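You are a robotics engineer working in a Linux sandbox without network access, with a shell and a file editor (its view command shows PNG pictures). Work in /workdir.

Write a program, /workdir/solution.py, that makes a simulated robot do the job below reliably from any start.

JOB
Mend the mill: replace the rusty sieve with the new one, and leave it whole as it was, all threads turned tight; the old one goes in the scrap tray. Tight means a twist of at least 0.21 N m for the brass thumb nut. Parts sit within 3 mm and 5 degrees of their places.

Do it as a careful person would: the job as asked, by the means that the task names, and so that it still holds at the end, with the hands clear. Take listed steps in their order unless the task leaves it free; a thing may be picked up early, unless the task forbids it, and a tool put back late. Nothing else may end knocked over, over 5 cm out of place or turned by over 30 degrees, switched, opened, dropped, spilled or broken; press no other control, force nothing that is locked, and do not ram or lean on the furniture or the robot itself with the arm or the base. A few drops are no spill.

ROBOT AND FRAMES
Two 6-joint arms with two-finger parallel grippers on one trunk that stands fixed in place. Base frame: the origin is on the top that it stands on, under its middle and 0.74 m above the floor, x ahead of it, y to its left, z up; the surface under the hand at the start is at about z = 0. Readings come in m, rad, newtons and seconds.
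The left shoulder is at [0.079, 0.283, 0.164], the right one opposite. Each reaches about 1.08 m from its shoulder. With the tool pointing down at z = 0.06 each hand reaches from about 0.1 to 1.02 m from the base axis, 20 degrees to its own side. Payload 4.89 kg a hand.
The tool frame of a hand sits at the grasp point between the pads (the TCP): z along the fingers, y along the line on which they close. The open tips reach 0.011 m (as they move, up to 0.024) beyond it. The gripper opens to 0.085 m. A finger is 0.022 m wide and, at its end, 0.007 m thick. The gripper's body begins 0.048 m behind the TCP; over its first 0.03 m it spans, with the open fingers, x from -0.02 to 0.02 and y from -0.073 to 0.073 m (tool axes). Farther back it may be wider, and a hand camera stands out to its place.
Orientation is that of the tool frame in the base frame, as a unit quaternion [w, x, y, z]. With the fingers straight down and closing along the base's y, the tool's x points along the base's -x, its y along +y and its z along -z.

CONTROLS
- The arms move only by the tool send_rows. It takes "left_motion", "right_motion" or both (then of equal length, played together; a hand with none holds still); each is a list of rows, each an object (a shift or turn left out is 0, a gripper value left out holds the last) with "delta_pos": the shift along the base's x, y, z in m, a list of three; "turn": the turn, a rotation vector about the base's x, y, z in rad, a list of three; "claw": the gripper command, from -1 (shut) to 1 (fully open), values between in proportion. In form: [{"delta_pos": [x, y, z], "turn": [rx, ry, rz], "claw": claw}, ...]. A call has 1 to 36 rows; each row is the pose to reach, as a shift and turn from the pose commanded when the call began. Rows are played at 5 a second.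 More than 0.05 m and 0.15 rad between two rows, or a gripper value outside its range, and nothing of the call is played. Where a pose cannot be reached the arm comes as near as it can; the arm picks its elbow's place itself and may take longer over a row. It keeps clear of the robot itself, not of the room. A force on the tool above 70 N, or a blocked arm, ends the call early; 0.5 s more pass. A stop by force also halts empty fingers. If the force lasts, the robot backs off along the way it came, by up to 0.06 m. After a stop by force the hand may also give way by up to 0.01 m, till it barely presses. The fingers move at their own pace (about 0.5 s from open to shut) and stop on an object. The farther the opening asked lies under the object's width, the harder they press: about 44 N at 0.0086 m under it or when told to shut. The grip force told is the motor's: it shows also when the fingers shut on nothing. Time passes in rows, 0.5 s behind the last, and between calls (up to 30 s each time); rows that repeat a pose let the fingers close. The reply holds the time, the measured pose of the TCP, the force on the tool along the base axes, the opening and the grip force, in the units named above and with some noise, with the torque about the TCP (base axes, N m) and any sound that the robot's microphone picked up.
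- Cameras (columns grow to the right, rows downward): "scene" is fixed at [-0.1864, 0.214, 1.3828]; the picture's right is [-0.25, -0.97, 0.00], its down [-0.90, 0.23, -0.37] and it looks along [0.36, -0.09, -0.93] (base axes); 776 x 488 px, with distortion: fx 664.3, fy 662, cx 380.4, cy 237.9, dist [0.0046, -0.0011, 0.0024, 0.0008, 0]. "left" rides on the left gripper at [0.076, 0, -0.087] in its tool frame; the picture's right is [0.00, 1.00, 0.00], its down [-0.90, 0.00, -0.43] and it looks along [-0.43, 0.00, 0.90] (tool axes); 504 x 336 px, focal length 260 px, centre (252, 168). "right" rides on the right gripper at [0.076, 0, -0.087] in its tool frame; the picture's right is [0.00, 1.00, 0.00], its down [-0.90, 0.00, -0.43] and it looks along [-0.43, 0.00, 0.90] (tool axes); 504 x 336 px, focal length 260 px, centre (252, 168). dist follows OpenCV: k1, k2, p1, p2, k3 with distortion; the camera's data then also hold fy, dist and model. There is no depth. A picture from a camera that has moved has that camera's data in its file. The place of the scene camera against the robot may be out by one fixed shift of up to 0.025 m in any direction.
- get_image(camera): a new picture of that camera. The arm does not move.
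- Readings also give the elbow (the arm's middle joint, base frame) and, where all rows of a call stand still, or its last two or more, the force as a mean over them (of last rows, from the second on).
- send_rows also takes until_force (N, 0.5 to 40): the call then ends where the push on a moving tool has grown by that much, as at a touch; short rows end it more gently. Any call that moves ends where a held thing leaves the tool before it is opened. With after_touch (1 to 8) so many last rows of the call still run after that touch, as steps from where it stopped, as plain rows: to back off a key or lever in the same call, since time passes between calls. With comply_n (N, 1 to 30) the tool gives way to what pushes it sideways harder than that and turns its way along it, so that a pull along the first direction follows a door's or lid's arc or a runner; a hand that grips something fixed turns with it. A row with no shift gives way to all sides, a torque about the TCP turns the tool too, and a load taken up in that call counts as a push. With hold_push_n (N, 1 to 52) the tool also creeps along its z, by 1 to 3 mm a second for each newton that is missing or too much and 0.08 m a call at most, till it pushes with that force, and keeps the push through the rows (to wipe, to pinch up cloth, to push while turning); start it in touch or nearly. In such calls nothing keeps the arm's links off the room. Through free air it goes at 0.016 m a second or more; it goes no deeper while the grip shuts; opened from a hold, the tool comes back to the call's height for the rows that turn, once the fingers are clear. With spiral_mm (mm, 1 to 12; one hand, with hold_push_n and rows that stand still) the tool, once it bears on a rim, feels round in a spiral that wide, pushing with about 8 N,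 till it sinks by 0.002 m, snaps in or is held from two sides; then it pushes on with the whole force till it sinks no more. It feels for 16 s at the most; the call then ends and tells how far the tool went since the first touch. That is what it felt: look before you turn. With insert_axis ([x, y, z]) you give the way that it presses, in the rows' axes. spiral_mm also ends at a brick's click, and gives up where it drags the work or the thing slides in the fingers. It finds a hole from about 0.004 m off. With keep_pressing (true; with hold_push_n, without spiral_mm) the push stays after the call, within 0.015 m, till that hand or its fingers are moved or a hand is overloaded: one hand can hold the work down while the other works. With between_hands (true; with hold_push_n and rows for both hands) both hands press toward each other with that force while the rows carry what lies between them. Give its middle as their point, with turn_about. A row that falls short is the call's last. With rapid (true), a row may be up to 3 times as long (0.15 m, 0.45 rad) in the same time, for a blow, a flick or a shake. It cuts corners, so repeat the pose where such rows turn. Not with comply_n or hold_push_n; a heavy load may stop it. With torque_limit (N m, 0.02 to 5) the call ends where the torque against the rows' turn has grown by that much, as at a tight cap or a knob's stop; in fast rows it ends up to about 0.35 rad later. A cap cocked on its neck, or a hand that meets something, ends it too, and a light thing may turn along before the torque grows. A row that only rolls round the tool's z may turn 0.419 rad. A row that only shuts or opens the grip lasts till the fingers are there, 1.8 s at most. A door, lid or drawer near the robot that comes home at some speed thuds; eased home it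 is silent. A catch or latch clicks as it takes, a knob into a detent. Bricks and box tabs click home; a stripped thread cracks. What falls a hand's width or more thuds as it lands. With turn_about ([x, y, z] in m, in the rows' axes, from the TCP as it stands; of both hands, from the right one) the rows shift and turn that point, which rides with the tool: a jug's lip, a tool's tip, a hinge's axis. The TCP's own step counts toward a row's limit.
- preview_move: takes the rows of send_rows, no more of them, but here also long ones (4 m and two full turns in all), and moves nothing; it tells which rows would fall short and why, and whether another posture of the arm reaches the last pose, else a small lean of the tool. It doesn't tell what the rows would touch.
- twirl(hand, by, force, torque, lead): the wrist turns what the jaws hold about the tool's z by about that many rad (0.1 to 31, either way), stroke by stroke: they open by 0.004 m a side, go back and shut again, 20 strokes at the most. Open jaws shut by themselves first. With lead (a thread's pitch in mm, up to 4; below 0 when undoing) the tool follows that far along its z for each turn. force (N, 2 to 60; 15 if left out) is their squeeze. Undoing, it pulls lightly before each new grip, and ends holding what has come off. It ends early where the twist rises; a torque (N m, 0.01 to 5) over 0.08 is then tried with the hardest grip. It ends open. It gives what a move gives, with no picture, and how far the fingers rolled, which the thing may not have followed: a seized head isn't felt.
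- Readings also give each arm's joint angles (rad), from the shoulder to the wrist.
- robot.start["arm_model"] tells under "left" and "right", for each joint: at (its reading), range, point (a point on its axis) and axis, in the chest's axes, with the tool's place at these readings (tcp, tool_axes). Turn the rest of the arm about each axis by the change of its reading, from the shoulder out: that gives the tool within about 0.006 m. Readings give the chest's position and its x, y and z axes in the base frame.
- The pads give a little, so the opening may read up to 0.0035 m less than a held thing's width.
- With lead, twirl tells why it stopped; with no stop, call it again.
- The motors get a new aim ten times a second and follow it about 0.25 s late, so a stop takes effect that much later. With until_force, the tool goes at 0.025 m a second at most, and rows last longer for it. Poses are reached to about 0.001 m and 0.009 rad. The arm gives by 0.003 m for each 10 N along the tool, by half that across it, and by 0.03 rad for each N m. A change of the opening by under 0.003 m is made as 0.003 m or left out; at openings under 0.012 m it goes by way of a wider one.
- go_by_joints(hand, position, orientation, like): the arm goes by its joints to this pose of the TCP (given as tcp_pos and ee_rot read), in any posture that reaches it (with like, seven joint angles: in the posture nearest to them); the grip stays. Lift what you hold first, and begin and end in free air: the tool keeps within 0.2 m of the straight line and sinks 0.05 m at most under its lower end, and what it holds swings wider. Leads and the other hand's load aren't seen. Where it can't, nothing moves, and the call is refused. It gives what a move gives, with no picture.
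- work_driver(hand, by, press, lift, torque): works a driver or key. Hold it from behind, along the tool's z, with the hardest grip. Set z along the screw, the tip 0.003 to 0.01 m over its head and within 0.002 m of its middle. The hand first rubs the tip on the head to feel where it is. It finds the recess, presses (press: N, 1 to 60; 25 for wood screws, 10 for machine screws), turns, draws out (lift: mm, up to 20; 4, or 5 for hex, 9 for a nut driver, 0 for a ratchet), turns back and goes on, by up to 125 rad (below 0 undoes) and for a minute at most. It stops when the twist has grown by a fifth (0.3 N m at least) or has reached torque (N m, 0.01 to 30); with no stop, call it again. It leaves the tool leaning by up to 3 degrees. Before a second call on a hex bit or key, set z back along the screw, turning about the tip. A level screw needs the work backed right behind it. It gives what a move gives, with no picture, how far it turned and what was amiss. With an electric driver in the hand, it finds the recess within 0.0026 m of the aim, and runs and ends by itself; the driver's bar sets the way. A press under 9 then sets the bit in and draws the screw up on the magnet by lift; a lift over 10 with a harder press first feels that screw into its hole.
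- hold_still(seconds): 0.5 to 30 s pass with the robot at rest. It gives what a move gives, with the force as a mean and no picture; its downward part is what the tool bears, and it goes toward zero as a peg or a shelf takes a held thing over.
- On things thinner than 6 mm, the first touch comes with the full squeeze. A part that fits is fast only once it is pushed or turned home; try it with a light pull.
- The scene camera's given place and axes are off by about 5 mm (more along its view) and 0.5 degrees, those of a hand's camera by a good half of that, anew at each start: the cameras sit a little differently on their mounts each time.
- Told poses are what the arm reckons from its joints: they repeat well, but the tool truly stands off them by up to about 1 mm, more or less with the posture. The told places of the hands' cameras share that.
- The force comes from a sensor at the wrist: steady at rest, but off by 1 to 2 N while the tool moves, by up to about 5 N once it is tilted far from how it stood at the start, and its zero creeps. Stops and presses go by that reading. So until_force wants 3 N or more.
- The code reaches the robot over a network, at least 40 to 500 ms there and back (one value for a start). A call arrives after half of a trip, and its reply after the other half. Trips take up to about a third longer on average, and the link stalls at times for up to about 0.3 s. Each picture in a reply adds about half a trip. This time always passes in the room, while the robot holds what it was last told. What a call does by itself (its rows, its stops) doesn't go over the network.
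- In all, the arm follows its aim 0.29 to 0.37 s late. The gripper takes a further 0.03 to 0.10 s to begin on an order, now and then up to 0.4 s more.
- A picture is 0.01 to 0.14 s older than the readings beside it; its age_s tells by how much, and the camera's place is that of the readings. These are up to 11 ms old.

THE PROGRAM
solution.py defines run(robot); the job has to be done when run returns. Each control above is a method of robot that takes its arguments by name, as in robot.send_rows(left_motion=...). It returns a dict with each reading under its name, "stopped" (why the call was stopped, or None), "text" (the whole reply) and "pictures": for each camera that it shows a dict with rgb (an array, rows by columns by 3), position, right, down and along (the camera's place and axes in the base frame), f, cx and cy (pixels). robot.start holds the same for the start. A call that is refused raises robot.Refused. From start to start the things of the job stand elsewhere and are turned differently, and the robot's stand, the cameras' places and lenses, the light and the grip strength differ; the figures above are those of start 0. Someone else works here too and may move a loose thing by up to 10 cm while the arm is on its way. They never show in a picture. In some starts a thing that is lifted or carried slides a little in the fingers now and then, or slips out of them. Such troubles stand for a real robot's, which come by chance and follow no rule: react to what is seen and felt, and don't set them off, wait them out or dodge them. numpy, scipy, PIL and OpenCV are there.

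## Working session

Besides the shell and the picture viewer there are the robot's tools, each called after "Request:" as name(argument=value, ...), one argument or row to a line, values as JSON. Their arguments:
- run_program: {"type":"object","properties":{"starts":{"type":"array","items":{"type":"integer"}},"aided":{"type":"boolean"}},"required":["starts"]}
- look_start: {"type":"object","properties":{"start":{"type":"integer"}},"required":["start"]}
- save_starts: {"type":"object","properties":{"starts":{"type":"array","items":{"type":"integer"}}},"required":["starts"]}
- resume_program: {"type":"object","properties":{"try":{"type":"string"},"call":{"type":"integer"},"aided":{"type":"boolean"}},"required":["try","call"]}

Start 0 reads:
time: 0.0
left_tcp_pos: [0.6378, 0.3651, 0.3382]
left_ee_rot: [0.0, -0.001, 1.0, 0.0]
left_contact_force: [-0.1, 0.0, -0.1]
left_moment: [0.0, -0.01, 0.0]
left_width: 0.0851
left_gripper_force: 0.2
left_joint angles: [-0.138, 0.171, 0.0, 1.405, 1.578, 1.569, -0.136]
left_elbow: [0.1329, 0.4229, 0.583]
right_tcp_pos: [0.542, -0.1451, 0.3418]
right_ee_rot: [0.001, 0.0, 1.0, 0.0]
right_contact_force: [0.0, 0.0, 0.0]
right_moment: [-0.01, 0.0, 0.0]
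right_width: 0.0851
right_gripper_force: 0.1
right_joint angles: [0.274, 0.108, 0.0, 1.47, 1.58, 1.571, 0.274]
right_elbow: [0.103, -0.401, 0.5869]
chest position: [0.0001, -0.0002, 0.1641]
chest axes: [[1.0, 0.0, 0.0], [0.0, 1.0, 0.0], [0.0, 0.0, 1.0]]
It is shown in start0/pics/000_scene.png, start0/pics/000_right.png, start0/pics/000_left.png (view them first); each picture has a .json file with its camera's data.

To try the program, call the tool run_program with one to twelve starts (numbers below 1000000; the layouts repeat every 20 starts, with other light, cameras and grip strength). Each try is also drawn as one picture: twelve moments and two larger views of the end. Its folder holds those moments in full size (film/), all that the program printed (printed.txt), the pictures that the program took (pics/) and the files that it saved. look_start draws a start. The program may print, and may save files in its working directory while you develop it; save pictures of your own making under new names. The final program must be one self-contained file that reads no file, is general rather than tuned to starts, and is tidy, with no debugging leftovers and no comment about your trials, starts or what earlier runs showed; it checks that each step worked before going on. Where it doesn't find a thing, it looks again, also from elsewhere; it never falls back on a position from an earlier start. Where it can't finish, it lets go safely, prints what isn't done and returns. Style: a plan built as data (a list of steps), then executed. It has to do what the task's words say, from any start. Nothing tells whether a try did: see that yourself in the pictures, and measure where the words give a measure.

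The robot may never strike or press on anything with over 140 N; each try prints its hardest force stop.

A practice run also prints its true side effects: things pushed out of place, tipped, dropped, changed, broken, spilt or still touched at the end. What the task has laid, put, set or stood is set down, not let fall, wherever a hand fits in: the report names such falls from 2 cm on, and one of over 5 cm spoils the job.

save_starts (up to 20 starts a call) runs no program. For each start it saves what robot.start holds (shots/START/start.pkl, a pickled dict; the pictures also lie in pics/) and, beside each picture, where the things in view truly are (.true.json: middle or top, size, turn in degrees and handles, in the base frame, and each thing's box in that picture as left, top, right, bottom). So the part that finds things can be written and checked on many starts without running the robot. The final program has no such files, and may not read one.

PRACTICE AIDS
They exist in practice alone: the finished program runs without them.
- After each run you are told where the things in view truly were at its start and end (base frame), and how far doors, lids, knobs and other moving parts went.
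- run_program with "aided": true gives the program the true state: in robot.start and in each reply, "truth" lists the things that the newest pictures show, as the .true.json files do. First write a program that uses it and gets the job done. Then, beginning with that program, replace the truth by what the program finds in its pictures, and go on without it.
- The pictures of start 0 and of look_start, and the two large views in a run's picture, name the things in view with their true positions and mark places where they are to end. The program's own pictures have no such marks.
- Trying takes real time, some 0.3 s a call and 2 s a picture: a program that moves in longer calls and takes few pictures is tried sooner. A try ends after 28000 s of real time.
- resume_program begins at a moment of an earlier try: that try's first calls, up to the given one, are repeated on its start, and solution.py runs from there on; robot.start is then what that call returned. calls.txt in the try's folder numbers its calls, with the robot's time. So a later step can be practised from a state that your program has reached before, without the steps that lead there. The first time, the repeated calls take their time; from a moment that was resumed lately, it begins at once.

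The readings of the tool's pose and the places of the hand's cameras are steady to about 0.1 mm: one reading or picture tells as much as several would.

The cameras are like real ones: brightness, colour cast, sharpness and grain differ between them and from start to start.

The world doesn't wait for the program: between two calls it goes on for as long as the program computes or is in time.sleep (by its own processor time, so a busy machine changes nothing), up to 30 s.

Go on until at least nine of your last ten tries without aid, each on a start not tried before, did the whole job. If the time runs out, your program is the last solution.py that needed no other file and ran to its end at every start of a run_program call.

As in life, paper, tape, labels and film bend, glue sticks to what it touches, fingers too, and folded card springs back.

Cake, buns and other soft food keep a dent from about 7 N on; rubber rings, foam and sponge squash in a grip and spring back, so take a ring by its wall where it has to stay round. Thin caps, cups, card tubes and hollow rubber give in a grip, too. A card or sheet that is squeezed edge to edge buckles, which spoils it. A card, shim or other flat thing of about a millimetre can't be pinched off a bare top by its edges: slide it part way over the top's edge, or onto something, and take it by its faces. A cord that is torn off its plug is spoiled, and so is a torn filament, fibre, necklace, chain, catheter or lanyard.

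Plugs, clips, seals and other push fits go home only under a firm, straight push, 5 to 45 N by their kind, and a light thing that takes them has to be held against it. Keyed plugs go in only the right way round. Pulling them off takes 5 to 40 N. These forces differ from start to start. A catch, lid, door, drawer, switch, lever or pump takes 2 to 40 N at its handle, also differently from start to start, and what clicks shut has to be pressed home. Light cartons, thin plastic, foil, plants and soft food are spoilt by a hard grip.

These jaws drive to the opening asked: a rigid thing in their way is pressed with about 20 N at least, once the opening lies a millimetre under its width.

```bash
cd /workdir; ls -laR . | head -50; cat start0/pics/*.json; nproc; free -g; python3 -c "import cv2, scipy, numpy, sys; print(cv2.__version__, scipy.__version__, numpy.__version__, sys.version)"; pip list 2>/dev/null
```

```text
.:
total 16
drwxr-xr-x  4 agent agent 4096 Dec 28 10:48 .
drwxr-xr-x 22 root  root  4096 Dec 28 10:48 ..
drwxr-xr-x  2 agent agent 4096 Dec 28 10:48 pics
drwxr-xr-x  3 agent agent 4096 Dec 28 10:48 start0

./pics:
total 8
drwxr-xr-x 2 agent agent 4096 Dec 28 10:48 .
drwxr-xr-x 4 agent agent 4096 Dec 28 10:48 ..

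./start0:
total 12
drwxr-xr-x 3 agent agent 4096 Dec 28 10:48 .
drwxr-xr-x 4 agent agent 4096 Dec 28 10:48 ..
drwxr-xr-x 2 agent agent 4096 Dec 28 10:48 pics

./start0/pics:
total 1136
drwxr-xr-x 2 agent agent   4096 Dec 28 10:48 .
drwxr-xr-x 3 agent agent   4096 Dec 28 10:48 ..
-rw-r--r-- 1 agent agent    196 Jan  1  1970 000_left.json
-rw-r--r-- 1 agent agent 262463 Jan  1  1970 000_left.png
-rw-r--r-- 1 agent agent    198 Jan  1  1970 000_right.json
-rw-r--r-- 1 agent agent 228600 Jan  1  1970 000_right.png
-rw-r--r-- 1 agent agent    277 Jan  1  1970 000_scene.json
-rw-r--r-- 1 agent agent 646717 Jan  1  1970 000_scene.png
{"position": [0.5622, 0.3652, 0.4252], "right": [-0.003, 1.0, -0.0017], "down": [0.9028, 0.0035, 0.4301], "along": [0.4301, -0.0004, -0.9028], "f": 260.4, "cx": 252.0, "cy": 168.0, "age_s": 0.046}{"position": [0.4646, -0.1453, 0.4284], "right": [-0.0009, 1.0, -0.0006], "down": [0.9025, 0.0011, 0.4309], "along": [0.4309, -0.0001, -0.9025], "f": 260.4, "cx": 252.0, "cy": 168.0, "age_s": 0.042}{"position": [-0.1864, 0.214, 1.3828], "right": [-0.2484, -0.9687, 0.0], "down": [-0.8991, 0.2305, -0.3721], "along": [0.3605, -0.0924, -0.9282], "f": 664.3, "cx": 380.4, "cy": 237.9, "fy": 662.0, "dist": [0.0046, -0.0011, 0.0024, 0.0008, 0], "model": "radial", "age_s": 0.076}2
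               total        used        free      shared  buff/cache   available
Mem:               3           0           3           0           0           3
Swap:              0           0           0
4.12.0 1.16.1 2.3.5 3.13.15 (main, Aug  5 2026, 12:25:43) [GCC 15.3.0]
```

View /workdir/start0/pics/000_scene.png

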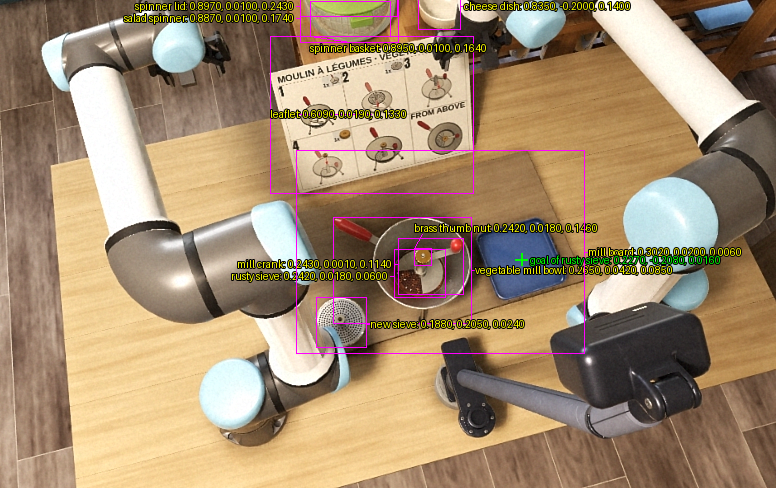

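View /workdir/start0/pics/000_right.png

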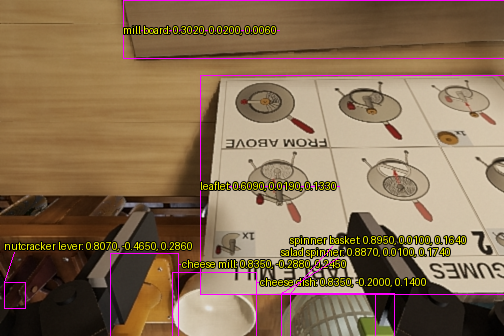

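View /workdir/start0/pics/000_left.png

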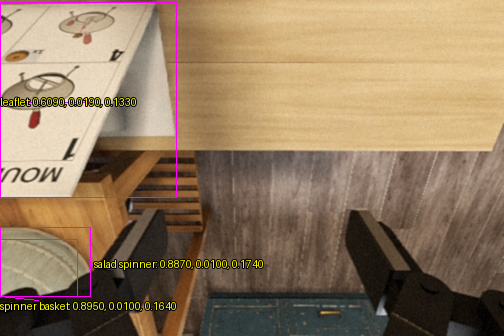

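Request:
save_starts(
  starts=[0,1,2,3,4,5,6,7,8,9,10,11,12,13,14,15,16,17,18,19],
)

```text
shots/0: start.pkl, pics/000_scene.true.json, pics/000_right.true.json, pics/000_left.true.json
shots/1: start.pkl, pics/000_scene.true.json, pics/000_right.true.json, pics/000_left.true.json
shots/2: start.pkl, pics/000_scene.true.json, pics/000_right.true.json, pics/000_left.true.json
shots/3: start.pkl, pics/000_scene.true.json, pics/000_right.true.json, pics/000_left.true.json
shots/4: start.pkl, pics/000_scene.true.json, pics/000_right.true.json, pics/000_left.true.json
shots/5: start.pkl, pics/000_scene.true.json, pics/000_right.true.json, pics/000_left.true.json
shots/6: start.pkl, pics/000_scene.true.json, pics/000_right.true.json, pics/000_left.true.json
shots/7: start.pkl, pics/000_scene.true.json, pics/000_right.true.json, pics/000_left.true.json
shots/8: start.pkl, pics/000_scene.true.json, pics/000_right.true.json, pics/000_left.true.json
shots/9: start.pkl, pics/000_scene.true.json, pics/000_right.true.json, pics/000_left.true.json
shots/10: start.pkl, pics/000_scene.true.json, pics/000_right.true.json, pics/000_left.true.json
shots/11: start.pkl, pics/000_scene.true.json, pics/000_right.true.json, pics/000_left.true.json
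shots/12: start.pkl, pics/000_scene.true.json, pics/000_right.true.json, pics/000_left.true.json
shots/13: start.pkl, pics/000_scene.true.json, pics/000_right.true.json, pics/000_left.true.json
shots/14: start.pkl, pics/000_scene.true.json, pics/000_right.true.json, pics/000_left.true.json
shots/15: start.pkl, pics/000_scene.true.json, pics/000_right.true.json, pics/000_left.true.json
shots/16: start.pkl, pics/000_scene.true.json, pics/000_right.true.json, pics/000_left.true.json
shots/17: start.pkl, pics/000_scene.true.json, pics/000_right.true.json, pics/000_left.true.json
shots/18: start.pkl, pics/000_scene.true.json, pics/000_right.true.json, pics/000_left.true.json
shots/19: start.pkl, pics/000_scene.true.json, pics/000_right.true.json, pics/000_left.true.json
```

```bash
cd /workdir; ls shots/0/pics; cat shots/0/pics/000_scene.true.json; echo; python3 -c "
import pickle
s=pickle.load(open('shots/0/start.pkl','rb'))
for k,v in s.items():
    if k=='pictures':
        for c,p in v.items(): print(c,{a:(b if a!='rgb' else b.shape) for a,b in p.items()})
    else: print(k,repr(v))
"
```

```text
000_left.json
000_left.png
000_left.true.json
000_right.json
000_right.png
000_right.true.json
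000_scene.json
000_scene.png
000_scene.true.json
{"time_s": 0.0, "things": [{"name": "vegetable mill bowl", "centre": [0.265, 0.042, 0.085], "size": [0.248, 0.248, 0.146], "yaw": -87.0, "tilt": 0, "foot_top_z": [0.012, 0.158], "box": [333, 217, 471, 323]}, {"name": "new sieve", "centre": [0.188, 0.205, 0.024], "size": [0.108, 0.108, 0.024], "yaw": -87.0, "tilt": 0, "foot_top_z": [0.012, 0.036], "box": [316, 297, 366, 347]}, {"name": "mill crank", "centre": [0.243, 0.001, 0.114], "size": [0.13, 0.098, 0.12], "yaw": -87.0, "tilt": 0, "foot_top_z": [0.054, 0.174], "box": [398, 238, 463, 294]}, {"name": "brass thumb nut", "centre": [0.242, 0.018, 0.146], "size": [0.032, 0.032, 0.017], "yaw": -87.0, "tilt": 0, "foot_top_z": [0.138, 0.155], "box": [414, 248, 431, 265]}, {"name": "rusty sieve", "centre": [0.242, 0.018, 0.06], "size": [0.108, 0.108, 0.024], "yaw": -87.0, "tilt": 0, "foot_top_z": [0.048, 0.072], "box": [394, 249, 445, 297]}, {"name": "scrap", "top": [0.227, -0.208, 0.016], "size": [0.154, 0.154], "yaw": -87.0}, {"name": "leaflet", "centre": [0.609, 0.019, 0.133], "size": [0.42, 0.193, 0.265], "yaw": -89.0, "tilt": 0, "foot_top_z": [0.0, 0.265], "box": [270, 36, 473, 193]}, {"name": "cheese mill", "centre": [0.835, -0.288, 0.245], "size": [0.194, 0.15, 0.269], "yaw": 90.0, "tilt": 0, "foot_top_z": [0.11, 0.379]}, {"name": "cheese dish", "centre": [0.835, -0.2, 0.14], "size": [0.124, 0.118, 0.061], "yaw": 90.0, "tilt": 0, "foot_top_z": [0.11, 0.171], "box": [418, -12, 460, 29]}, {"name": "spinner lid", "centre": [0.897, 0.01, 0.243], "handles": [[1.023, 0.01, 0.242]], "moves": "turns", "axis": [0.0, -1.0, 0.0], "pivot": [0.773, 0.01, 0.244], "now": -0.0, "shut_open": [0.0, 95.0], "box": [300, -12, 397, 16]}, {"name": "nutcracker lever", "centre": [0.807, -0.465, 0.286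], "handles": [[0.824, -0.465, 0.355]], "moves": "turns", "axis": [0.0, 1.0, 0.0], "pivot": [0.775, -0.465, 0.172], "now": 0.0, "shut_open": [0.0, 77.0]}, {"name": "salad spinner", "centre": [0.887, 0.01, 0.174], "size": [0.224, 0.24, 0.132], "yaw": 90.0, "tilt": 0, "foot_top_z": [0.108, 0.24], "box": [300, -12, 398, 42]}, {"name": "spinner basket", "centre": [0.895, 0.01, 0.164], "moves": "turns", "axis": [0.0, 0.0, 1.0], "pivot": [0.895, 0.01, 0.13], "now": -0.0, "shut_open": [0.0, 360.0], "box": [310, 1, 390, 36]}, {"name": "mill board", "centre": [0.302, 0.02, 0.006], "size": [0.69, 0.34, 0.012], "yaw": -87.0, "tilt": 0, "foot_top_z": [0.0, 0.012], "box": [296, 150, 584, 353]}]}
stopped None
text 'time: 0.0\nleft_tcp_pos: [0.6378, 0.3651, 0.3382]\nleft_ee_rot: [0.0, -0.001, 1.0, 0.0]\nleft_contact_force: [-0.1, 0.0, -0.1]\nleft_moment: [0.0, -0.01, 0.0]\nleft_width: 0.0851\nleft_gripper_force: 0.2\nleft_joint angles: [-0.138, 0.171, 0.0, 1.405, 1.578, 1.569, -0.136]\nleft_elbow: [0.1329, 0.4229, 0.583]\nright_tcp_pos: [0.542, -0.1451, 0.3418]\nright_ee_rot: [0.001, 0.0, 1.0, 0.0]\nright_contact_force: [0.0, 0.0, 0.0]\nright_moment: [-0.01, 0.0, 0.0]\nright_width: 0.0851\nright_gripper_force: 0.1\nright_joint angles: [0.274, 0.108, 0.0, 1.47, 1.58, 1.571, 0.274]\nright_elbow: [0.103, -0.401, 0.5869]\nchest position: [0.0001, -0.0002, 0.1641]\nchest axes: [[1.0, 0.0, 0.0], [0.0, 1.0, 0.0], [0.0, 0.0, 1.0]]'
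time 0.0
left_tcp_pos [0.6378, 0.3651, 0.3382]
left_ee_rot [0.0, -0.001, 1.0, 0.0]
left_contact_force [-0.1, 0.0, -0.1]
left_moment [0.0, -0.01, 0.0]
left_width 0.0851
left_gripper_force 0.2
left_joint angles [-0.138, 0.171, 0.0, 1.405, 1.578, 1.569, -0.136]
left_elbow [0.1329, 0.4229, 0.583]
right_tcp_pos [0.542, -0.1451, 0.3418]
right_ee_rot [0.001, 0.0, 1.0, 0.0]
right_contact_force [0.0, 0.0, 0.0]
right_moment [-0.01, 0.0, 0.0]
right_width 0.0851
right_gripper_force 0.1
right_joint angles [0.274, 0.108, 0.0, 1.47, 1.58, 1.571, 0.274]
right_elbow [0.103, -0.401, 0.5869]
chest position [0.0001, -0.0002, 0.1641]
chest axes [[1.0, 0.0, 0.0], [0.0, 1.0, 0.0], [0.0, 0.0, 1.0]]
scene {'position': array([-0.1864,  0.214 ,  1.3828]), 'right': array([-0.2484, -0.9687,  0.    ]), 'down': array([-0.8991,  0.2305, -0.3721]), 'along': array([ 0.3605, -0.0924, -0.9282]), 'f': 664.3, 'cx': 380.4, 'cy': 237.9, 'fy': 662.0, 'dist': array([ 0.0046, -0.0011,  0.0024,  0.0008,  0.    ]), 'model': 'radial', 'age_s': 0.076, 'rgb': (488, 776, 3)}
right {'position': array([ 0.4646, -0.1453,  0.4284]), 'right': array([-9.e-04,  1.e+00, -6.e-04]), 'down': array([0.9025, 0.0011, 0.4309]), 'along': array([ 4.309e-01, -1.000e-04, -9.025e-01]), 'f': 260.4, 'cx': 252.0, 'cy': 168.0, 'age_s': 0.042, 'rgb': (336, 504, 3)}
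left {'position': array([0.5622, 0.3652, 0.4252]), 'right': array([-0.003 ,  1.    , -0.0017]), 'down': array([0.9028, 0.0035, 0.4301]), 'along': array([ 4.301e-01, -4.000e-04, -9.028e-01]), 'f': 260.4, 'cx': 252.0, 'cy': 168.0, 'age_s': 0.046, 'rgb': (336, 504, 3)}
arm_model {'left': {'at': [-0.13823, 0.17174, 0.00017, 1.40516, 1.57725, 1.56992, -0.13614], 'range': [[-2.96706, 2.96706], [-1.65806, 1.95477], [0.0, 0.0], [0.03491, 2.86234], [-1.15192, 4.76475], [-2.96706, 2.96706], [-3.05433, 3.05433]], 'point': [[0.06, 0.42, 0.0], [0.079, 0.2833, 0.0], [0.079, 0.2833, 0.0], [0.1329, 0.4231, 0.4188], [0.5212, 0.4771, 0.4163], [0.5387, 0.3513, 0.4163], [0.6378, 0.365, 0.3164]], 'axis': [[0.0, 0.0, -1.0], [-0.1378, 0.9905, 0.0], [0.0, 0.0, 0.0], [-0.1378, 0.9905, 0.0], [0.1378, -0.9905, 0.0], [0.9905, 0.1378, 0.0003], [-0.0004, 0.0008, 1.0]], 'slides': [False, False, False, False, False, False, False], 'tcp': [0.6378, 0.3649, 0.1743], 'tool_axes': [[-1.0, -0.0021, -0.0004], [-0.0021, 1.0, -0.0008], [0.0004, -0.0008, -1.0]]}, 'right': {'at': [0.27437, 0.10908, 0.0, 1.46922, 1.57917, 1.57062, 0.27437], 'range': [[-2.96706, 2.96706], [-1.65806, 1.95477], [0.0, 0.0], [0.03491, 2.86234], [-1.15192, 4.76475], [-2.96706, 2.96706], [-3.05433, 3.05433]], 'point': [[0.06, -0.42, 0.0], [0.0226, -0.2872, 0.0], [0.0226, -0.2872, 0.0], [0.1026, -0.4007, 0.4225], [0.4799, -0.2945, 0.4196], [0.4455, -0.1722, 0.4196], [0.5419, -0.1451, 0.3197]], 'axis': [[0.0, 0.0, 1.0], [-0.271, 0.9626, 0.0], [0.0, 0.0, 0.0], [-0.271, 0.9626, 0.0], [0.271, -0.9626, 0.0], [-0.9626, -0.271, -0.0011], [0.001, 0.0005, -1.0]], 'slides': [False, False, False, False, False, False, False], 'tcp': [0.542, -0.145, 0.1777], 'tool_axes': [[-1.0, -0.0001, -0.001], [-0.0001, 1.0, 0.0005], [0.001, 0.0005, -1.0]]}}
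```

```bash
cd /workdir; mkdir -p v; python3 -c "
from PIL import Image
for k in range(0,20,4):
    im=Image.new('RGB',(776*2,488*2))
    for i in range(4):
        im.paste(Image.open(f'shots/{k+i}/pics/000_scene.png'),((i%2)*776,(i//2)*488))
    im.save(f'v/scenes{k}.png')
"
```

```text
(no output)
```

View /workdir/v/scenes0.png

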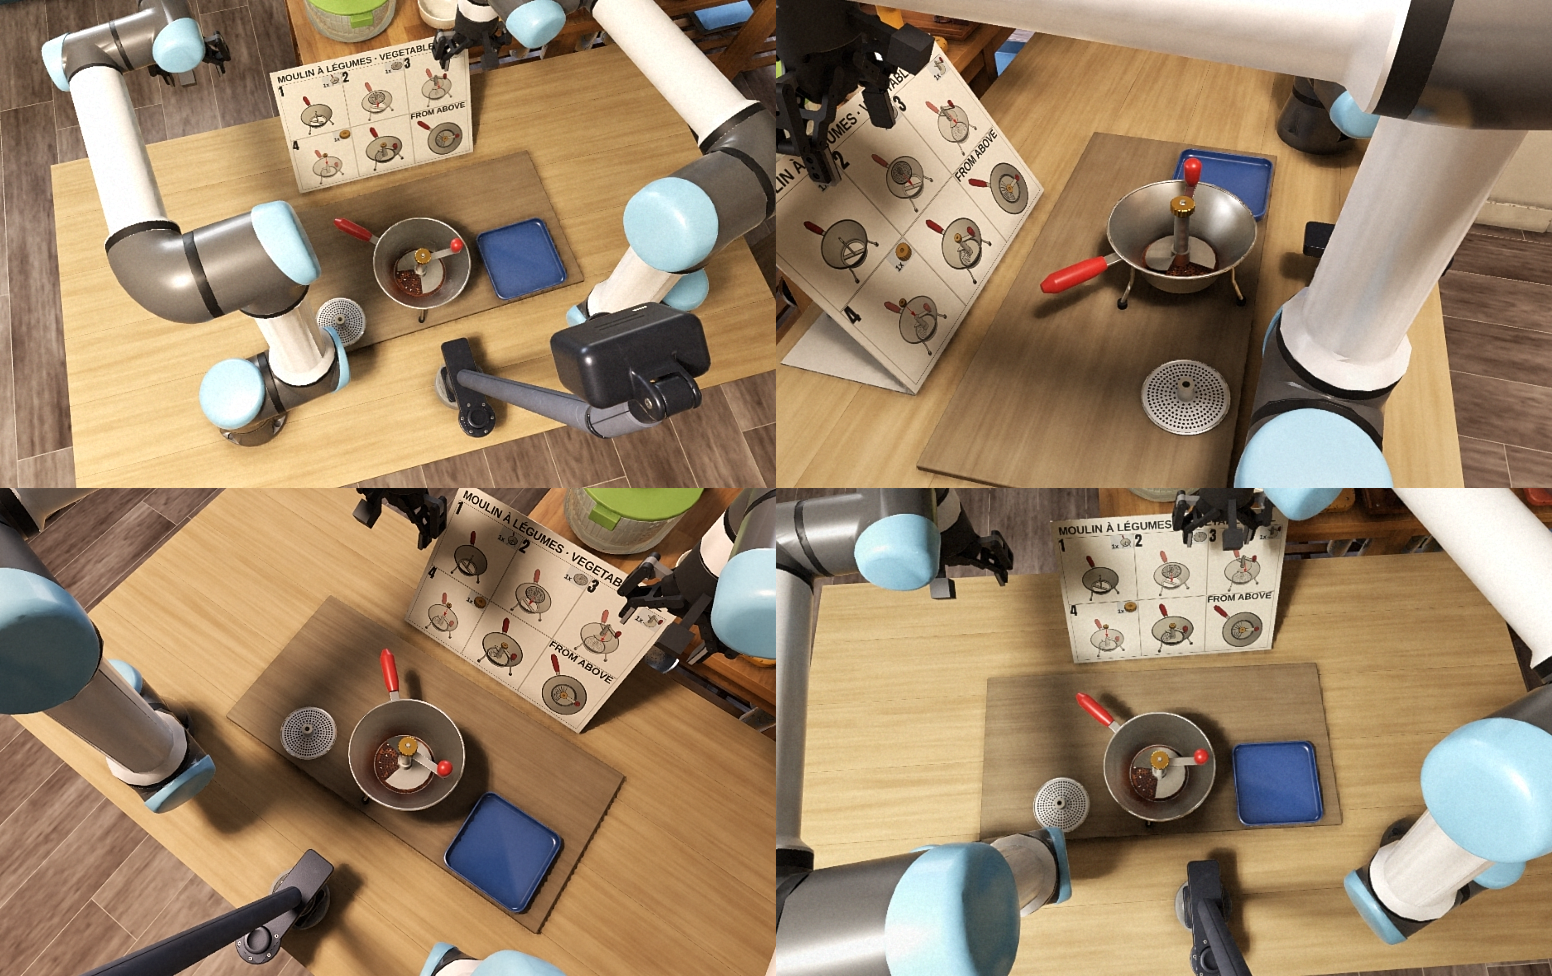

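```bash
cd /workdir; python3 -c "
import json,pickle
for s in range(20):
    t=json.load(open(f'shots/{s}/pics/000_scene.true.json'))['things']
    st=pickle.load(open(f'shots/{s}/start.pkl','rb'))
    print('---',s,st['left_tcp_pos'],st['right_tcp_pos'],st['pictures']['scene']['position'],st['chest position'])
    for x in t:
        if x['name'] in ('vegetable mill bowl','new sieve','mill crank','brass thumb nut','rusty sieve','scrap','leaflet','mill board'): print('  ',x['name'],x.get('centre',x.get('top')),x['size'],x['yaw'])
    print('   others',[(x['name'],x['centre']) for x in t if x['name'] not in ('vegetable mill bowl','new sieve','mill crank','brass thumb nut','rusty sieve','scrap','leaflet','mill board') and x['centre'][0]<0.7])
"
```

```text
--- 0 [0.6378, 0.3651, 0.3382] [0.542, -0.1451, 0.3418] [-0.1864  0.214   1.3828] [0.0001, -0.0002, 0.1641]
   vegetable mill bowl [0.265, 0.042, 0.085] [0.248, 0.248, 0.146] -87.0
   new sieve [0.188, 0.205, 0.024] [0.108, 0.108, 0.024] -87.0
   mill crank [0.243, 0.001, 0.114] [0.13, 0.098, 0.12] -87.0
   brass thumb nut [0.242, 0.018, 0.146] [0.032, 0.032, 0.017] -87.0
   rusty sieve [0.242, 0.018, 0.06] [0.108, 0.108, 0.024] -87.0
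   scrap [0.227, -0.208, 0.016] [0.154, 0.154] -87.0
   leaflet [0.609, 0.019, 0.133] [0.42, 0.193, 0.265] -89.0
   mill board [0.302, 0.02, 0.006] [0.69, 0.34, 0.012] -87.0
   others []
--- 1 [0.4962, 0.2618, 0.3572] [0.4571, -0.1287, 0.3979] [0.1217 0.6842 0.6853] [0.0, 0.0002, 0.164]
   vegetable mill bowl [0.259, 0.058, 0.085] [0.248, 0.248, 0.146] -90.0
   new sieve [0.19, 0.224, 0.024] [0.108, 0.108, 0.024] -90.0
   mill crank [0.235, 0.017, 0.114] [0.13, 0.098, 0.12] -90.0
   brass thumb nut [0.235, 0.034, 0.146] [0.032, 0.032, 0.017] -90.0
   rusty sieve [0.235, 0.034, 0.06] [0.108, 0.108, 0.024] -90.0
   scrap [0.21, -0.191, 0.016] [0.154, 0.154] -90.0
   leaflet [0.601, 0.077, 0.133] [0.42, 0.193, 0.265] -92.0
   others []
--- 2 [0.527, 0.1929, 0.3154] [0.5219, -0.2055, 0.4121] [ 0.0542 -0.1325  0.9842] [-0.0, -0.0001, 0.1638]
   vegetable mill bowl [0.317, 0.02, 0.085] [0.248, 0.248, 0.146] -88.0
   new sieve [0.242, 0.183, 0.024] [0.108, 0.108, 0.024] -88.0
   mill crank [0.294, -0.022, 0.114] [0.13, 0.098, 0.12] -88.0
   brass thumb nut [0.294, -0.005, 0.146] [0.032, 0.032, 0.017] -88.0
   rusty sieve [0.294, -0.005, 0.06] [0.108, 0.108, 0.024] -88.0
   scrap [0.277, -0.231, 0.016] [0.154, 0.154] -88.0
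   leaflet [0.655, -0.02, 0.133] [0.42, 0.193, 0.265] -90.0
   mill board [0.354, -0.003, 0.006] [0.69, 0.34, 0.012] -88.0
   others []
--- 3 [0.5013, 0.3343, 0.3268] [0.5586, -0.0507, 0.3195] [0.0254 0.0796 1.0059] [0.0001, 0.0001, 0.1642]
   vegetable mill bowl [0.266, 0.085, 0.085] [0.248, 0.248, 0.146] -91.0
   new sieve [0.199, 0.252, 0.024] [0.108, 0.108, 0.024] -91.0
   mill crank [0.242, 0.045, 0.114] [0.13, 0.098, 0.12] -91.0
   brass thumb nut [0.242, 0.062, 0.146] [0.032, 0.032, 0.017] -91.0
   rusty sieve [0.242, 0.062, 0.06] [0.108, 0.108, 0.024] -91.0
   scrap [0.214, -0.163, 0.016] [0.154, 0.154] -91.0
   leaflet [0.599, 0.015, 0.133] [0.42, 0.193, 0.265] -89.0
   mill board [0.302, 0.061, 0.006] [0.69, 0.34, 0.012] -91.0
   others []
--- 4 [0.5339, 0.3164, 0.4032] [0.4485, -0.1558, 0.4185] [0.077  0.7055 0.7478] [0.0001, 0.0001, 0.1639]
   vegetable mill bowl [0.266, 0.062, 0.085] [0.248, 0.248, 0.146] -89.0
   new sieve [0.194, 0.226, 0.024] [0.108, 0.108, 0.024] -89.0
   mill crank [0.243, 0.02, 0.114] [0.13, 0.098, 0.12] -89.0
   brass thumb nut [0.243, 0.037, 0.146] [0.032, 0.032, 0.017] -89.0
   rusty sieve [0.243, 0.037, 0.06] [0.108, 0.108, 0.024] -89.0
   scrap [0.222, -0.188, 0.016] [0.154, 0.154] -89.0
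   leaflet [0.594, 0.041, 0.133] [0.42, 0.193, 0.265] -91.0
   others []
--- 5 [0.6137, 0.4365, 0.3398] [0.4666, -0.0842, 0.4067] [0.0667 0.0916 1.1103] [-0.0, -0.0, 0.164]
   vegetable mill bowl [0.267, 0.079, 0.085] [0.248, 0.248, 0.146] -91.0
   new sieve [0.202, 0.247, 0.024] [0.108, 0.108, 0.024] -91.0
   mill crank [0.242, 0.039, 0.114] [0.13, 0.098, 0.12] -91.0
   brass thumb nut [0.242, 0.056, 0.146] [0.032, 0.032, 0.017] -91.0
   rusty sieve [0.242, 0.056, 0.06] [0.108, 0.108, 0.024] -91.0
   scrap [0.212, -0.168, 0.016] [0.154, 0.154] -91.0
   leaflet [0.599, 0.098, 0.133] [0.42, 0.193, 0.265] -89.0
   others []
--- 6 [0.5193, 0.2125, 0.4028] [0.5317, -0.1789, 0.3221] [-0.2106  1.1777  1.1585] [0.0001, 0.0, 0.164]
   vegetable mill bowl [0.261, 0.035, 0.085] [0.248, 0.248, 0.146] -92.0
   new sieve [0.198, 0.203, 0.024] [0.108, 0.108, 0.024] -92.0
   mill crank [0.236, -0.005, 0.114] [0.13, 0.098, 0.12] -92.0
   brass thumb nut [0.236, 0.012, 0.146] [0.032, 0.032, 0.017] -92.0
   rusty sieve [0.236, 0.012, 0.06] [0.108, 0.108, 0.024] -92.0
   leaflet [0.614, 0.077, 0.133] [0.42, 0.193, 0.265] -90.0
   mill board [0.296, 0.01, 0.006] [0.69, 0.34, 0.012] -92.0
   others []
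--- 7 [0.5823, 0.2261, 0.3317] [0.6195, -0.2565, 0.3307] [-0.1425  0.119   1.2989] [-0.0, -0.0002, 0.1639]
   vegetable mill bowl [0.309, 0.02, 0.085] [0.248, 0.248, 0.146] -88.0
   new sieve [0.234, 0.184, 0.024] [0.108, 0.108, 0.024] -88.0
   mill crank [0.286, -0.021, 0.114] [0.13, 0.098, 0.12] -88.0
   brass thumb nut [0.286, -0.004, 0.146] [0.032, 0.032, 0.017] -88.0
   rusty sieve [0.286, -0.004, 0.06] [0.108, 0.108, 0.024] -88.0
   scrap [0.269, -0.23, 0.016] [0.154, 0.154] -88.0
   leaflet [0.653, 0.01, 0.133] [0.42, 0.193, 0.265] -91.0
   others []
--- 8 [0.4484, 0.1545, 0.405] [0.5255, -0.1965, 0.3376] [ 0.1569 -0.0155  1.0438] [-0.0001, 0.0001, 0.1638]
   vegetable mill bowl [0.316, 0.028, 0.085] [0.248, 0.248, 0.146] -87.0
   new sieve [0.24, 0.191, 0.024] [0.108, 0.108, 0.024] -87.0
   mill crank [0.294, -0.014, 0.114] [0.13, 0.098, 0.12] -87.0
   brass thumb nut [0.294, 0.003, 0.146] [0.032, 0.032, 0.017] -87.0
   rusty sieve [0.294, 0.003, 0.06] [0.108, 0.108, 0.024] -87.0
   scrap [0.279, -0.222, 0.016] [0.154, 0.154] -87.0
   leaflet [0.667, -0.098, 0.133] [0.42, 0.193, 0.265] -90.0
   mill board [0.354, 0.006, 0.006] [0.69, 0.34, 0.012] -87.0
   others [('scrap tray', [0.279, -0.222, 0.021])]
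--- 9 [0.568, 0.3061, 0.3177] [0.5806, -0.2291, 0.3607] [0.0761 0.7206 0.666 ] [-0.0, 0.0002, 0.1642]
   vegetable mill bowl [0.311, 0.046, 0.085] [0.248, 0.248, 0.146] -91.0
   new sieve [0.245, 0.213, 0.024] [0.108, 0.108, 0.024] -91.0
   mill crank [0.286, 0.006, 0.114] [0.13, 0.098, 0.12] -91.0
   brass thumb nut [0.287, 0.023, 0.146] [0.032, 0.032, 0.017] -91.0
   rusty sieve [0.287, 0.023, 0.06] [0.108, 0.108, 0.024] -91.0
   scrap [0.258, -0.202, 0.016] [0.154, 0.154] -91.0
   leaflet [0.659, -0.123, 0.133] [0.42, 0.193, 0.265] -88.0
   others []
--- 10 [0.5424, 0.1436, 0.3541] [0.5058, -0.2446, 0.3888] [0.1191 0.1003 0.9998] [0.0001, -0.0, 0.1641]
   vegetable mill bowl [0.315, 0.013, 0.085] [0.248, 0.248, 0.146] -88.0
   new sieve [0.239, 0.177, 0.024] [0.108, 0.108, 0.024] -88.0
   mill crank [0.293, -0.028, 0.114] [0.13, 0.098, 0.12] -88.0
   brass thumb nut [0.292, -0.011, 0.146] [0.032, 0.032, 0.017] -88.0
   rusty sieve [0.292, -0.011, 0.06] [0.108, 0.108, 0.024] -88.0
   scrap [0.276, -0.237, 0.016] [0.154, 0.154] -88.0
   leaflet [0.666, -0.066, 0.133] [0.42, 0.193, 0.265] -90.0
   mill board [0.352, -0.009, 0.006] [0.69, 0.34, 0.012] -88.0
   others [('scrap tray', [0.276, -0.237, 0.021])]
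--- 11 [0.6062, 0.2762, 0.3284] [0.5482, -0.2308, 0.3948] [ 0.1145 -0.0131  1.0533] [-0.0, 0.0001, 0.164]
   vegetable mill bowl [0.311, 0.049, 0.085] [0.248, 0.248, 0.146] -89.0
   new sieve [0.241, 0.214, 0.024] [0.108, 0.108, 0.024] -89.0
   mill crank [0.287, 0.007, 0.114] [0.13, 0.098, 0.12] -89.0
   brass thumb nut [0.287, 0.024, 0.146] [0.032, 0.032, 0.017] -89.0
   rusty sieve [0.287, 0.024, 0.06] [0.108, 0.108, 0.024] -89.0
   scrap [0.264, -0.201, 0.016] [0.154, 0.154] -89.0
   leaflet [0.646, -0.024, 0.133] [0.42, 0.193, 0.265] -92.0
   others []
--- 12 [0.5069, 0.2407, 0.343] [0.5177, -0.2161, 0.3366] [ 0.0622 -0.6868  0.6179] [0.0, 0.0001, 0.164]
   vegetable mill bowl [0.311, 0.025, 0.085] [0.248, 0.248, 0.146] -92.0
   new sieve [0.249, 0.194, 0.024] [0.108, 0.108, 0.024] -92.0
   mill crank [0.286, -0.015, 0.114] [0.13, 0.098, 0.12] -92.0
   brass thumb nut [0.286, 0.002, 0.146] [0.032, 0.032, 0.017] -92.0
   rusty sieve [0.286, 0.002, 0.06] [0.108, 0.108, 0.024] -92.0
   scrap [0.252, -0.221, 0.016] [0.154, 0.154] -92.0
   leaflet [0.662, 0.007, 0.133] [0.42, 0.193, 0.265] -89.0
   mill board [0.346, 0.0, 0.006] [0.69, 0.34, 0.012] -92.0
   others [('scrap tray', [0.252, -0.221, 0.021])]
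--- 13 [0.5799, 0.2662, 0.3803] [0.5366, -0.1642, 0.3521] [-0.0367 -0.0252  1.0406] [0.0002, -0.0001, 0.164]
   vegetable mill bowl [0.259, 0.049, 0.085] [0.248, 0.248, 0.146] -90.0
   new sieve [0.19, 0.215, 0.024] [0.108, 0.108, 0.024] -90.0
   mill crank [0.235, 0.008, 0.114] [0.13, 0.098, 0.12] -90.0
   brass thumb nut [0.235, 0.025, 0.146] [0.032, 0.032, 0.017] -90.0
   rusty sieve [0.235, 0.025, 0.06] [0.108, 0.108, 0.024] -90.0
   scrap [0.21, -0.2, 0.016] [0.154, 0.154] -90.0
   leaflet [0.594, 0.086, 0.133] [0.42, 0.193, 0.265] -87.0
   others []
--- 14 [0.5787, 0.4135, 0.3444] [0.554, -0.0922, 0.3422] [-0.0763  1.0483  0.9288] [0.0001, -0.0001, 0.164]
   vegetable mill bowl [0.265, 0.062, 0.085] [0.248, 0.248, 0.146] -92.0
   new sieve [0.202, 0.231, 0.024] [0.108, 0.108, 0.024] -92.0
   mill crank [0.24, 0.022, 0.114] [0.13, 0.098, 0.12] -92.0
   brass thumb nut [0.24, 0.039, 0.146] [0.032, 0.032, 0.017] -92.0
   rusty sieve [0.24, 0.039, 0.06] [0.108, 0.108, 0.024] -92.0
   leaflet [0.601, -0.006, 0.133] [0.42, 0.193, 0.265] -90.0
   mill board [0.3, 0.037, 0.006] [0.69, 0.34, 0.012] -92.0
   others []
--- 15 [0.5093, 0.2347, 0.4116] [0.5359, -0.1663, 0.3358] [ 0.1491 -0.0266  1.0192] [0.0001, 0.0001, 0.1639]
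   vegetable mill bowl [0.317, 0.049, 0.085] [0.248, 0.248, 0.146] -88.0
   new sieve [0.242, 0.213, 0.024] [0.108, 0.108, 0.024] -88.0
   mill crank [0.295, 0.008, 0.114] [0.13, 0.098, 0.12] -88.0
   brass thumb nut [0.294, 0.025, 0.146] [0.032, 0.032, 0.017] -88.0
   rusty sieve [0.294, 0.025, 0.06] [0.108, 0.108, 0.024] -88.0
   scrap [0.278, -0.201, 0.016] [0.154, 0.154] -88.0
   leaflet [0.657, 0.017, 0.133] [0.42, 0.193, 0.265] -88.0
   mill board [0.354, 0.027, 0.006] [0.69, 0.34, 0.012] -88.0
   others [('scrap tray', [0.278, -0.201, 0.021])]
--- 16 [0.5204, 0.2092, 0.4004] [0.509, -0.2354, 0.3664] [0.0082 0.7198 0.5424] [0.0001, -0.0001, 0.1639]
   vegetable mill bowl [0.263, 0.041, 0.085] [0.248, 0.248, 0.146] -87.0
   new sieve [0.185, 0.203, 0.024] [0.108, 0.108, 0.024] -87.0
   mill crank [0.241, -0.001, 0.114] [0.13, 0.098, 0.12] -87.0
   brass thumb nut [0.24, 0.016, 0.146] [0.032, 0.032, 0.017] -87.0
   leaflet [0.605, 0.03, 0.133] [0.42, 0.193, 0.265] -90.0
   others []
--- 17 [0.5087, 0.2373, 0.3758] [0.5478, -0.1191, 0.3538] [ 0.0333 -0.6727  0.6155] [-0.0001, 0.0001, 0.1642]
   vegetable mill bowl [0.259, 0.054, 0.085] [0.248, 0.248, 0.146] -90.0
   new sieve [0.19, 0.22, 0.024] [0.108, 0.108, 0.024] -90.0
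   mill crank [0.235, 0.013, 0.114] [0.13, 0.098, 0.12] -90.0
   brass thumb nut [0.235, 0.03, 0.146] [0.032, 0.032, 0.017] -90.0
   rusty sieve [0.235, 0.03, 0.06] [0.108, 0.108, 0.024] -90.0
   scrap [0.21, -0.195, 0.016] [0.154, 0.154] -90.0
   leaflet [0.582, 0.012, 0.133] [0.42, 0.193, 0.265] -89.0
   others []
--- 18 [0.5232, 0.2026, 0.36] [0.5073, -0.2391, 0.3796] [-0.0324  0.0681  0.9576] [0.0002, -0.0, 0.1638]
   vegetable mill bowl [0.309, 0.036, 0.085] [0.248, 0.248, 0.146] -88.0
   new sieve [0.235, 0.2, 0.024] [0.108, 0.108, 0.024] -88.0
   mill crank [0.286, -0.005, 0.114] [0.13, 0.098, 0.12] -88.0
   brass thumb nut [0.286, 0.012, 0.146] [0.032, 0.032, 0.017] -88.0
   rusty sieve [0.286, 0.012, 0.06] [0.108, 0.108, 0.024] -88.0
   scrap [0.268, -0.214, 0.016] [0.154, 0.154] -88.0
   leaflet [0.645, -0.037, 0.133] [0.42, 0.193, 0.265] -90.0
   mill board [0.346, 0.014, 0.006] [0.69, 0.34, 0.012] -88.0
   others [('scrap tray', [0.268, -0.214, 0.021])]
--- 19 [0.607, 0.3187, 0.3639] [0.4633, -0.1033, 0.3922] [-0.0902  0.0136  0.8149] [0.0, 0.0, 0.1641]
   vegetable mill bowl [0.26, 0.049, 0.085] [0.248, 0.248, 0.146] -91.0
   new sieve [0.193, 0.216, 0.024] [0.108, 0.108, 0.024] -91.0
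   mill crank [0.236, 0.008, 0.114] [0.13, 0.098, 0.12] -91.0
   brass thumb nut [0.236, 0.025, 0.146] [0.032, 0.032, 0.017] -91.0
   rusty sieve [0.236, 0.025, 0.06] [0.108, 0.108, 0.024] -91.0
   scrap [0.209, -0.199, 0.016] [0.154, 0.154] -91.0
   leaflet [0.593, -0.018, 0.133] [0.42, 0.193, 0.265] -92.0
   mill board [0.296, 0.025, 0.006] [0.69, 0.34, 0.012] -91.0
   others []
```

View /workdir/v/scenes16.png

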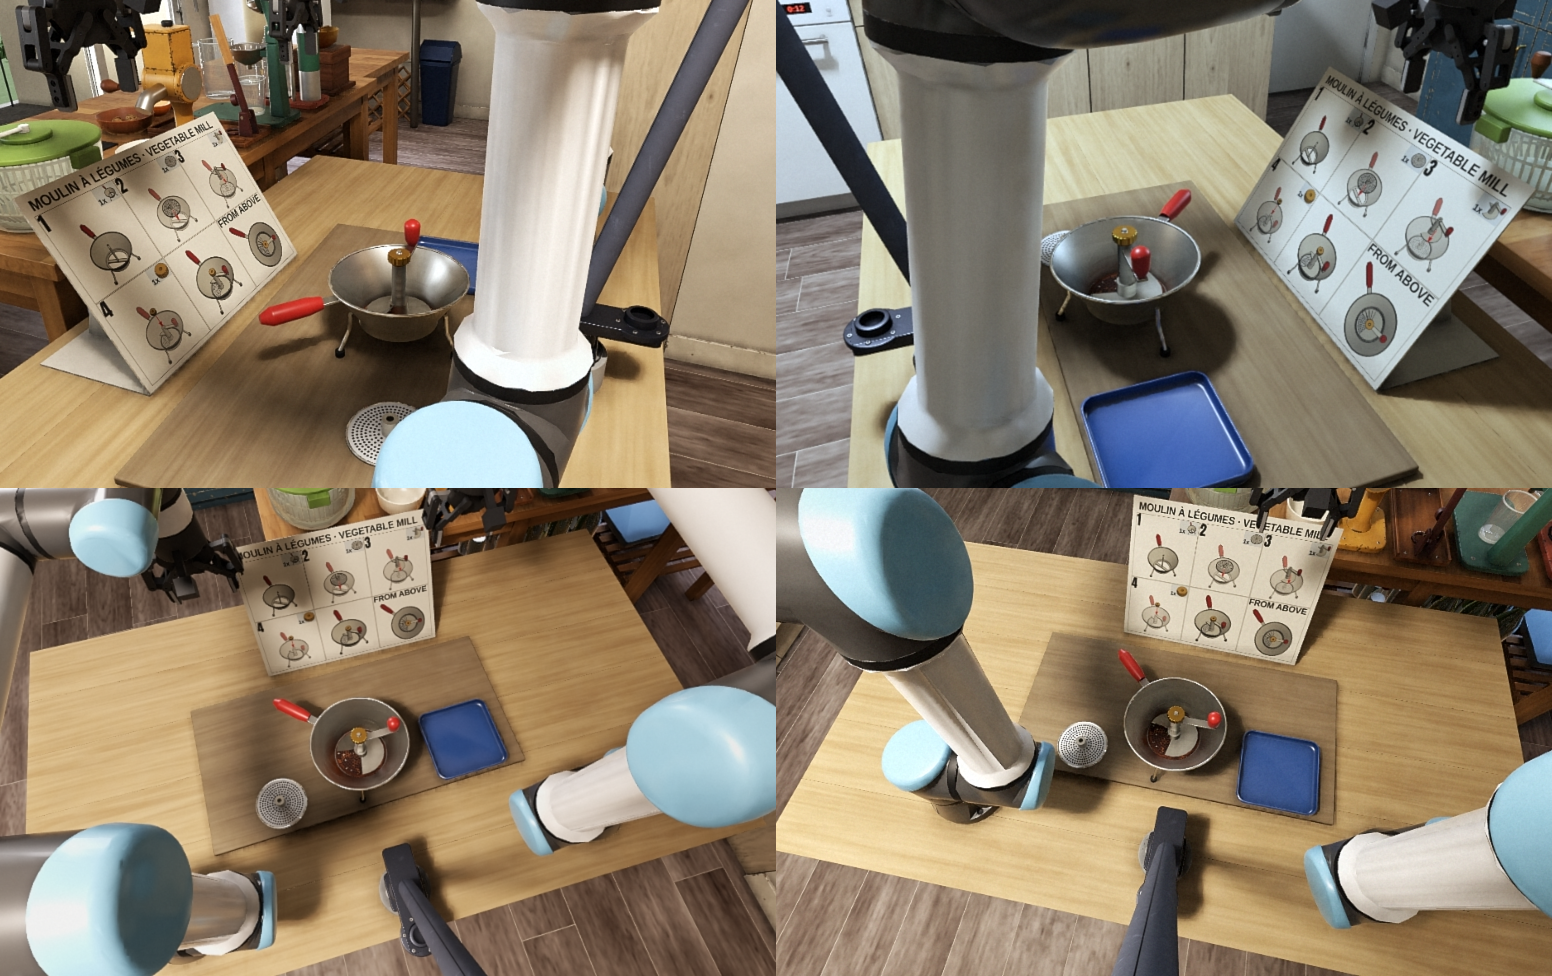

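```bash
cd /workdir; python3 -c "
from PIL import Image
import json
im=Image.new('RGB',(1600,1000))
for i,s in enumerate([1,12,9,19,17,4]):
    t=json.load(open(f'shots/{s}/pics/000_scene.true.json'))['things']
    b=[x for x in t if x['name']=='vegetable mill bowl'][0]['box']
    cx,cy=(b[0]+b[2])//2,(b[1]+b[3])//2-10
    im.paste(Image.open(f'shots/{s}/pics/000_scene.png').crop((cx-133,cy-125,cx+133,cy+125)).resize((532,500),Image.LANCZOS),((i%3)*533,(i//3)*500))
im.save('v/mills.png')
"
```

```text
(no output)
```

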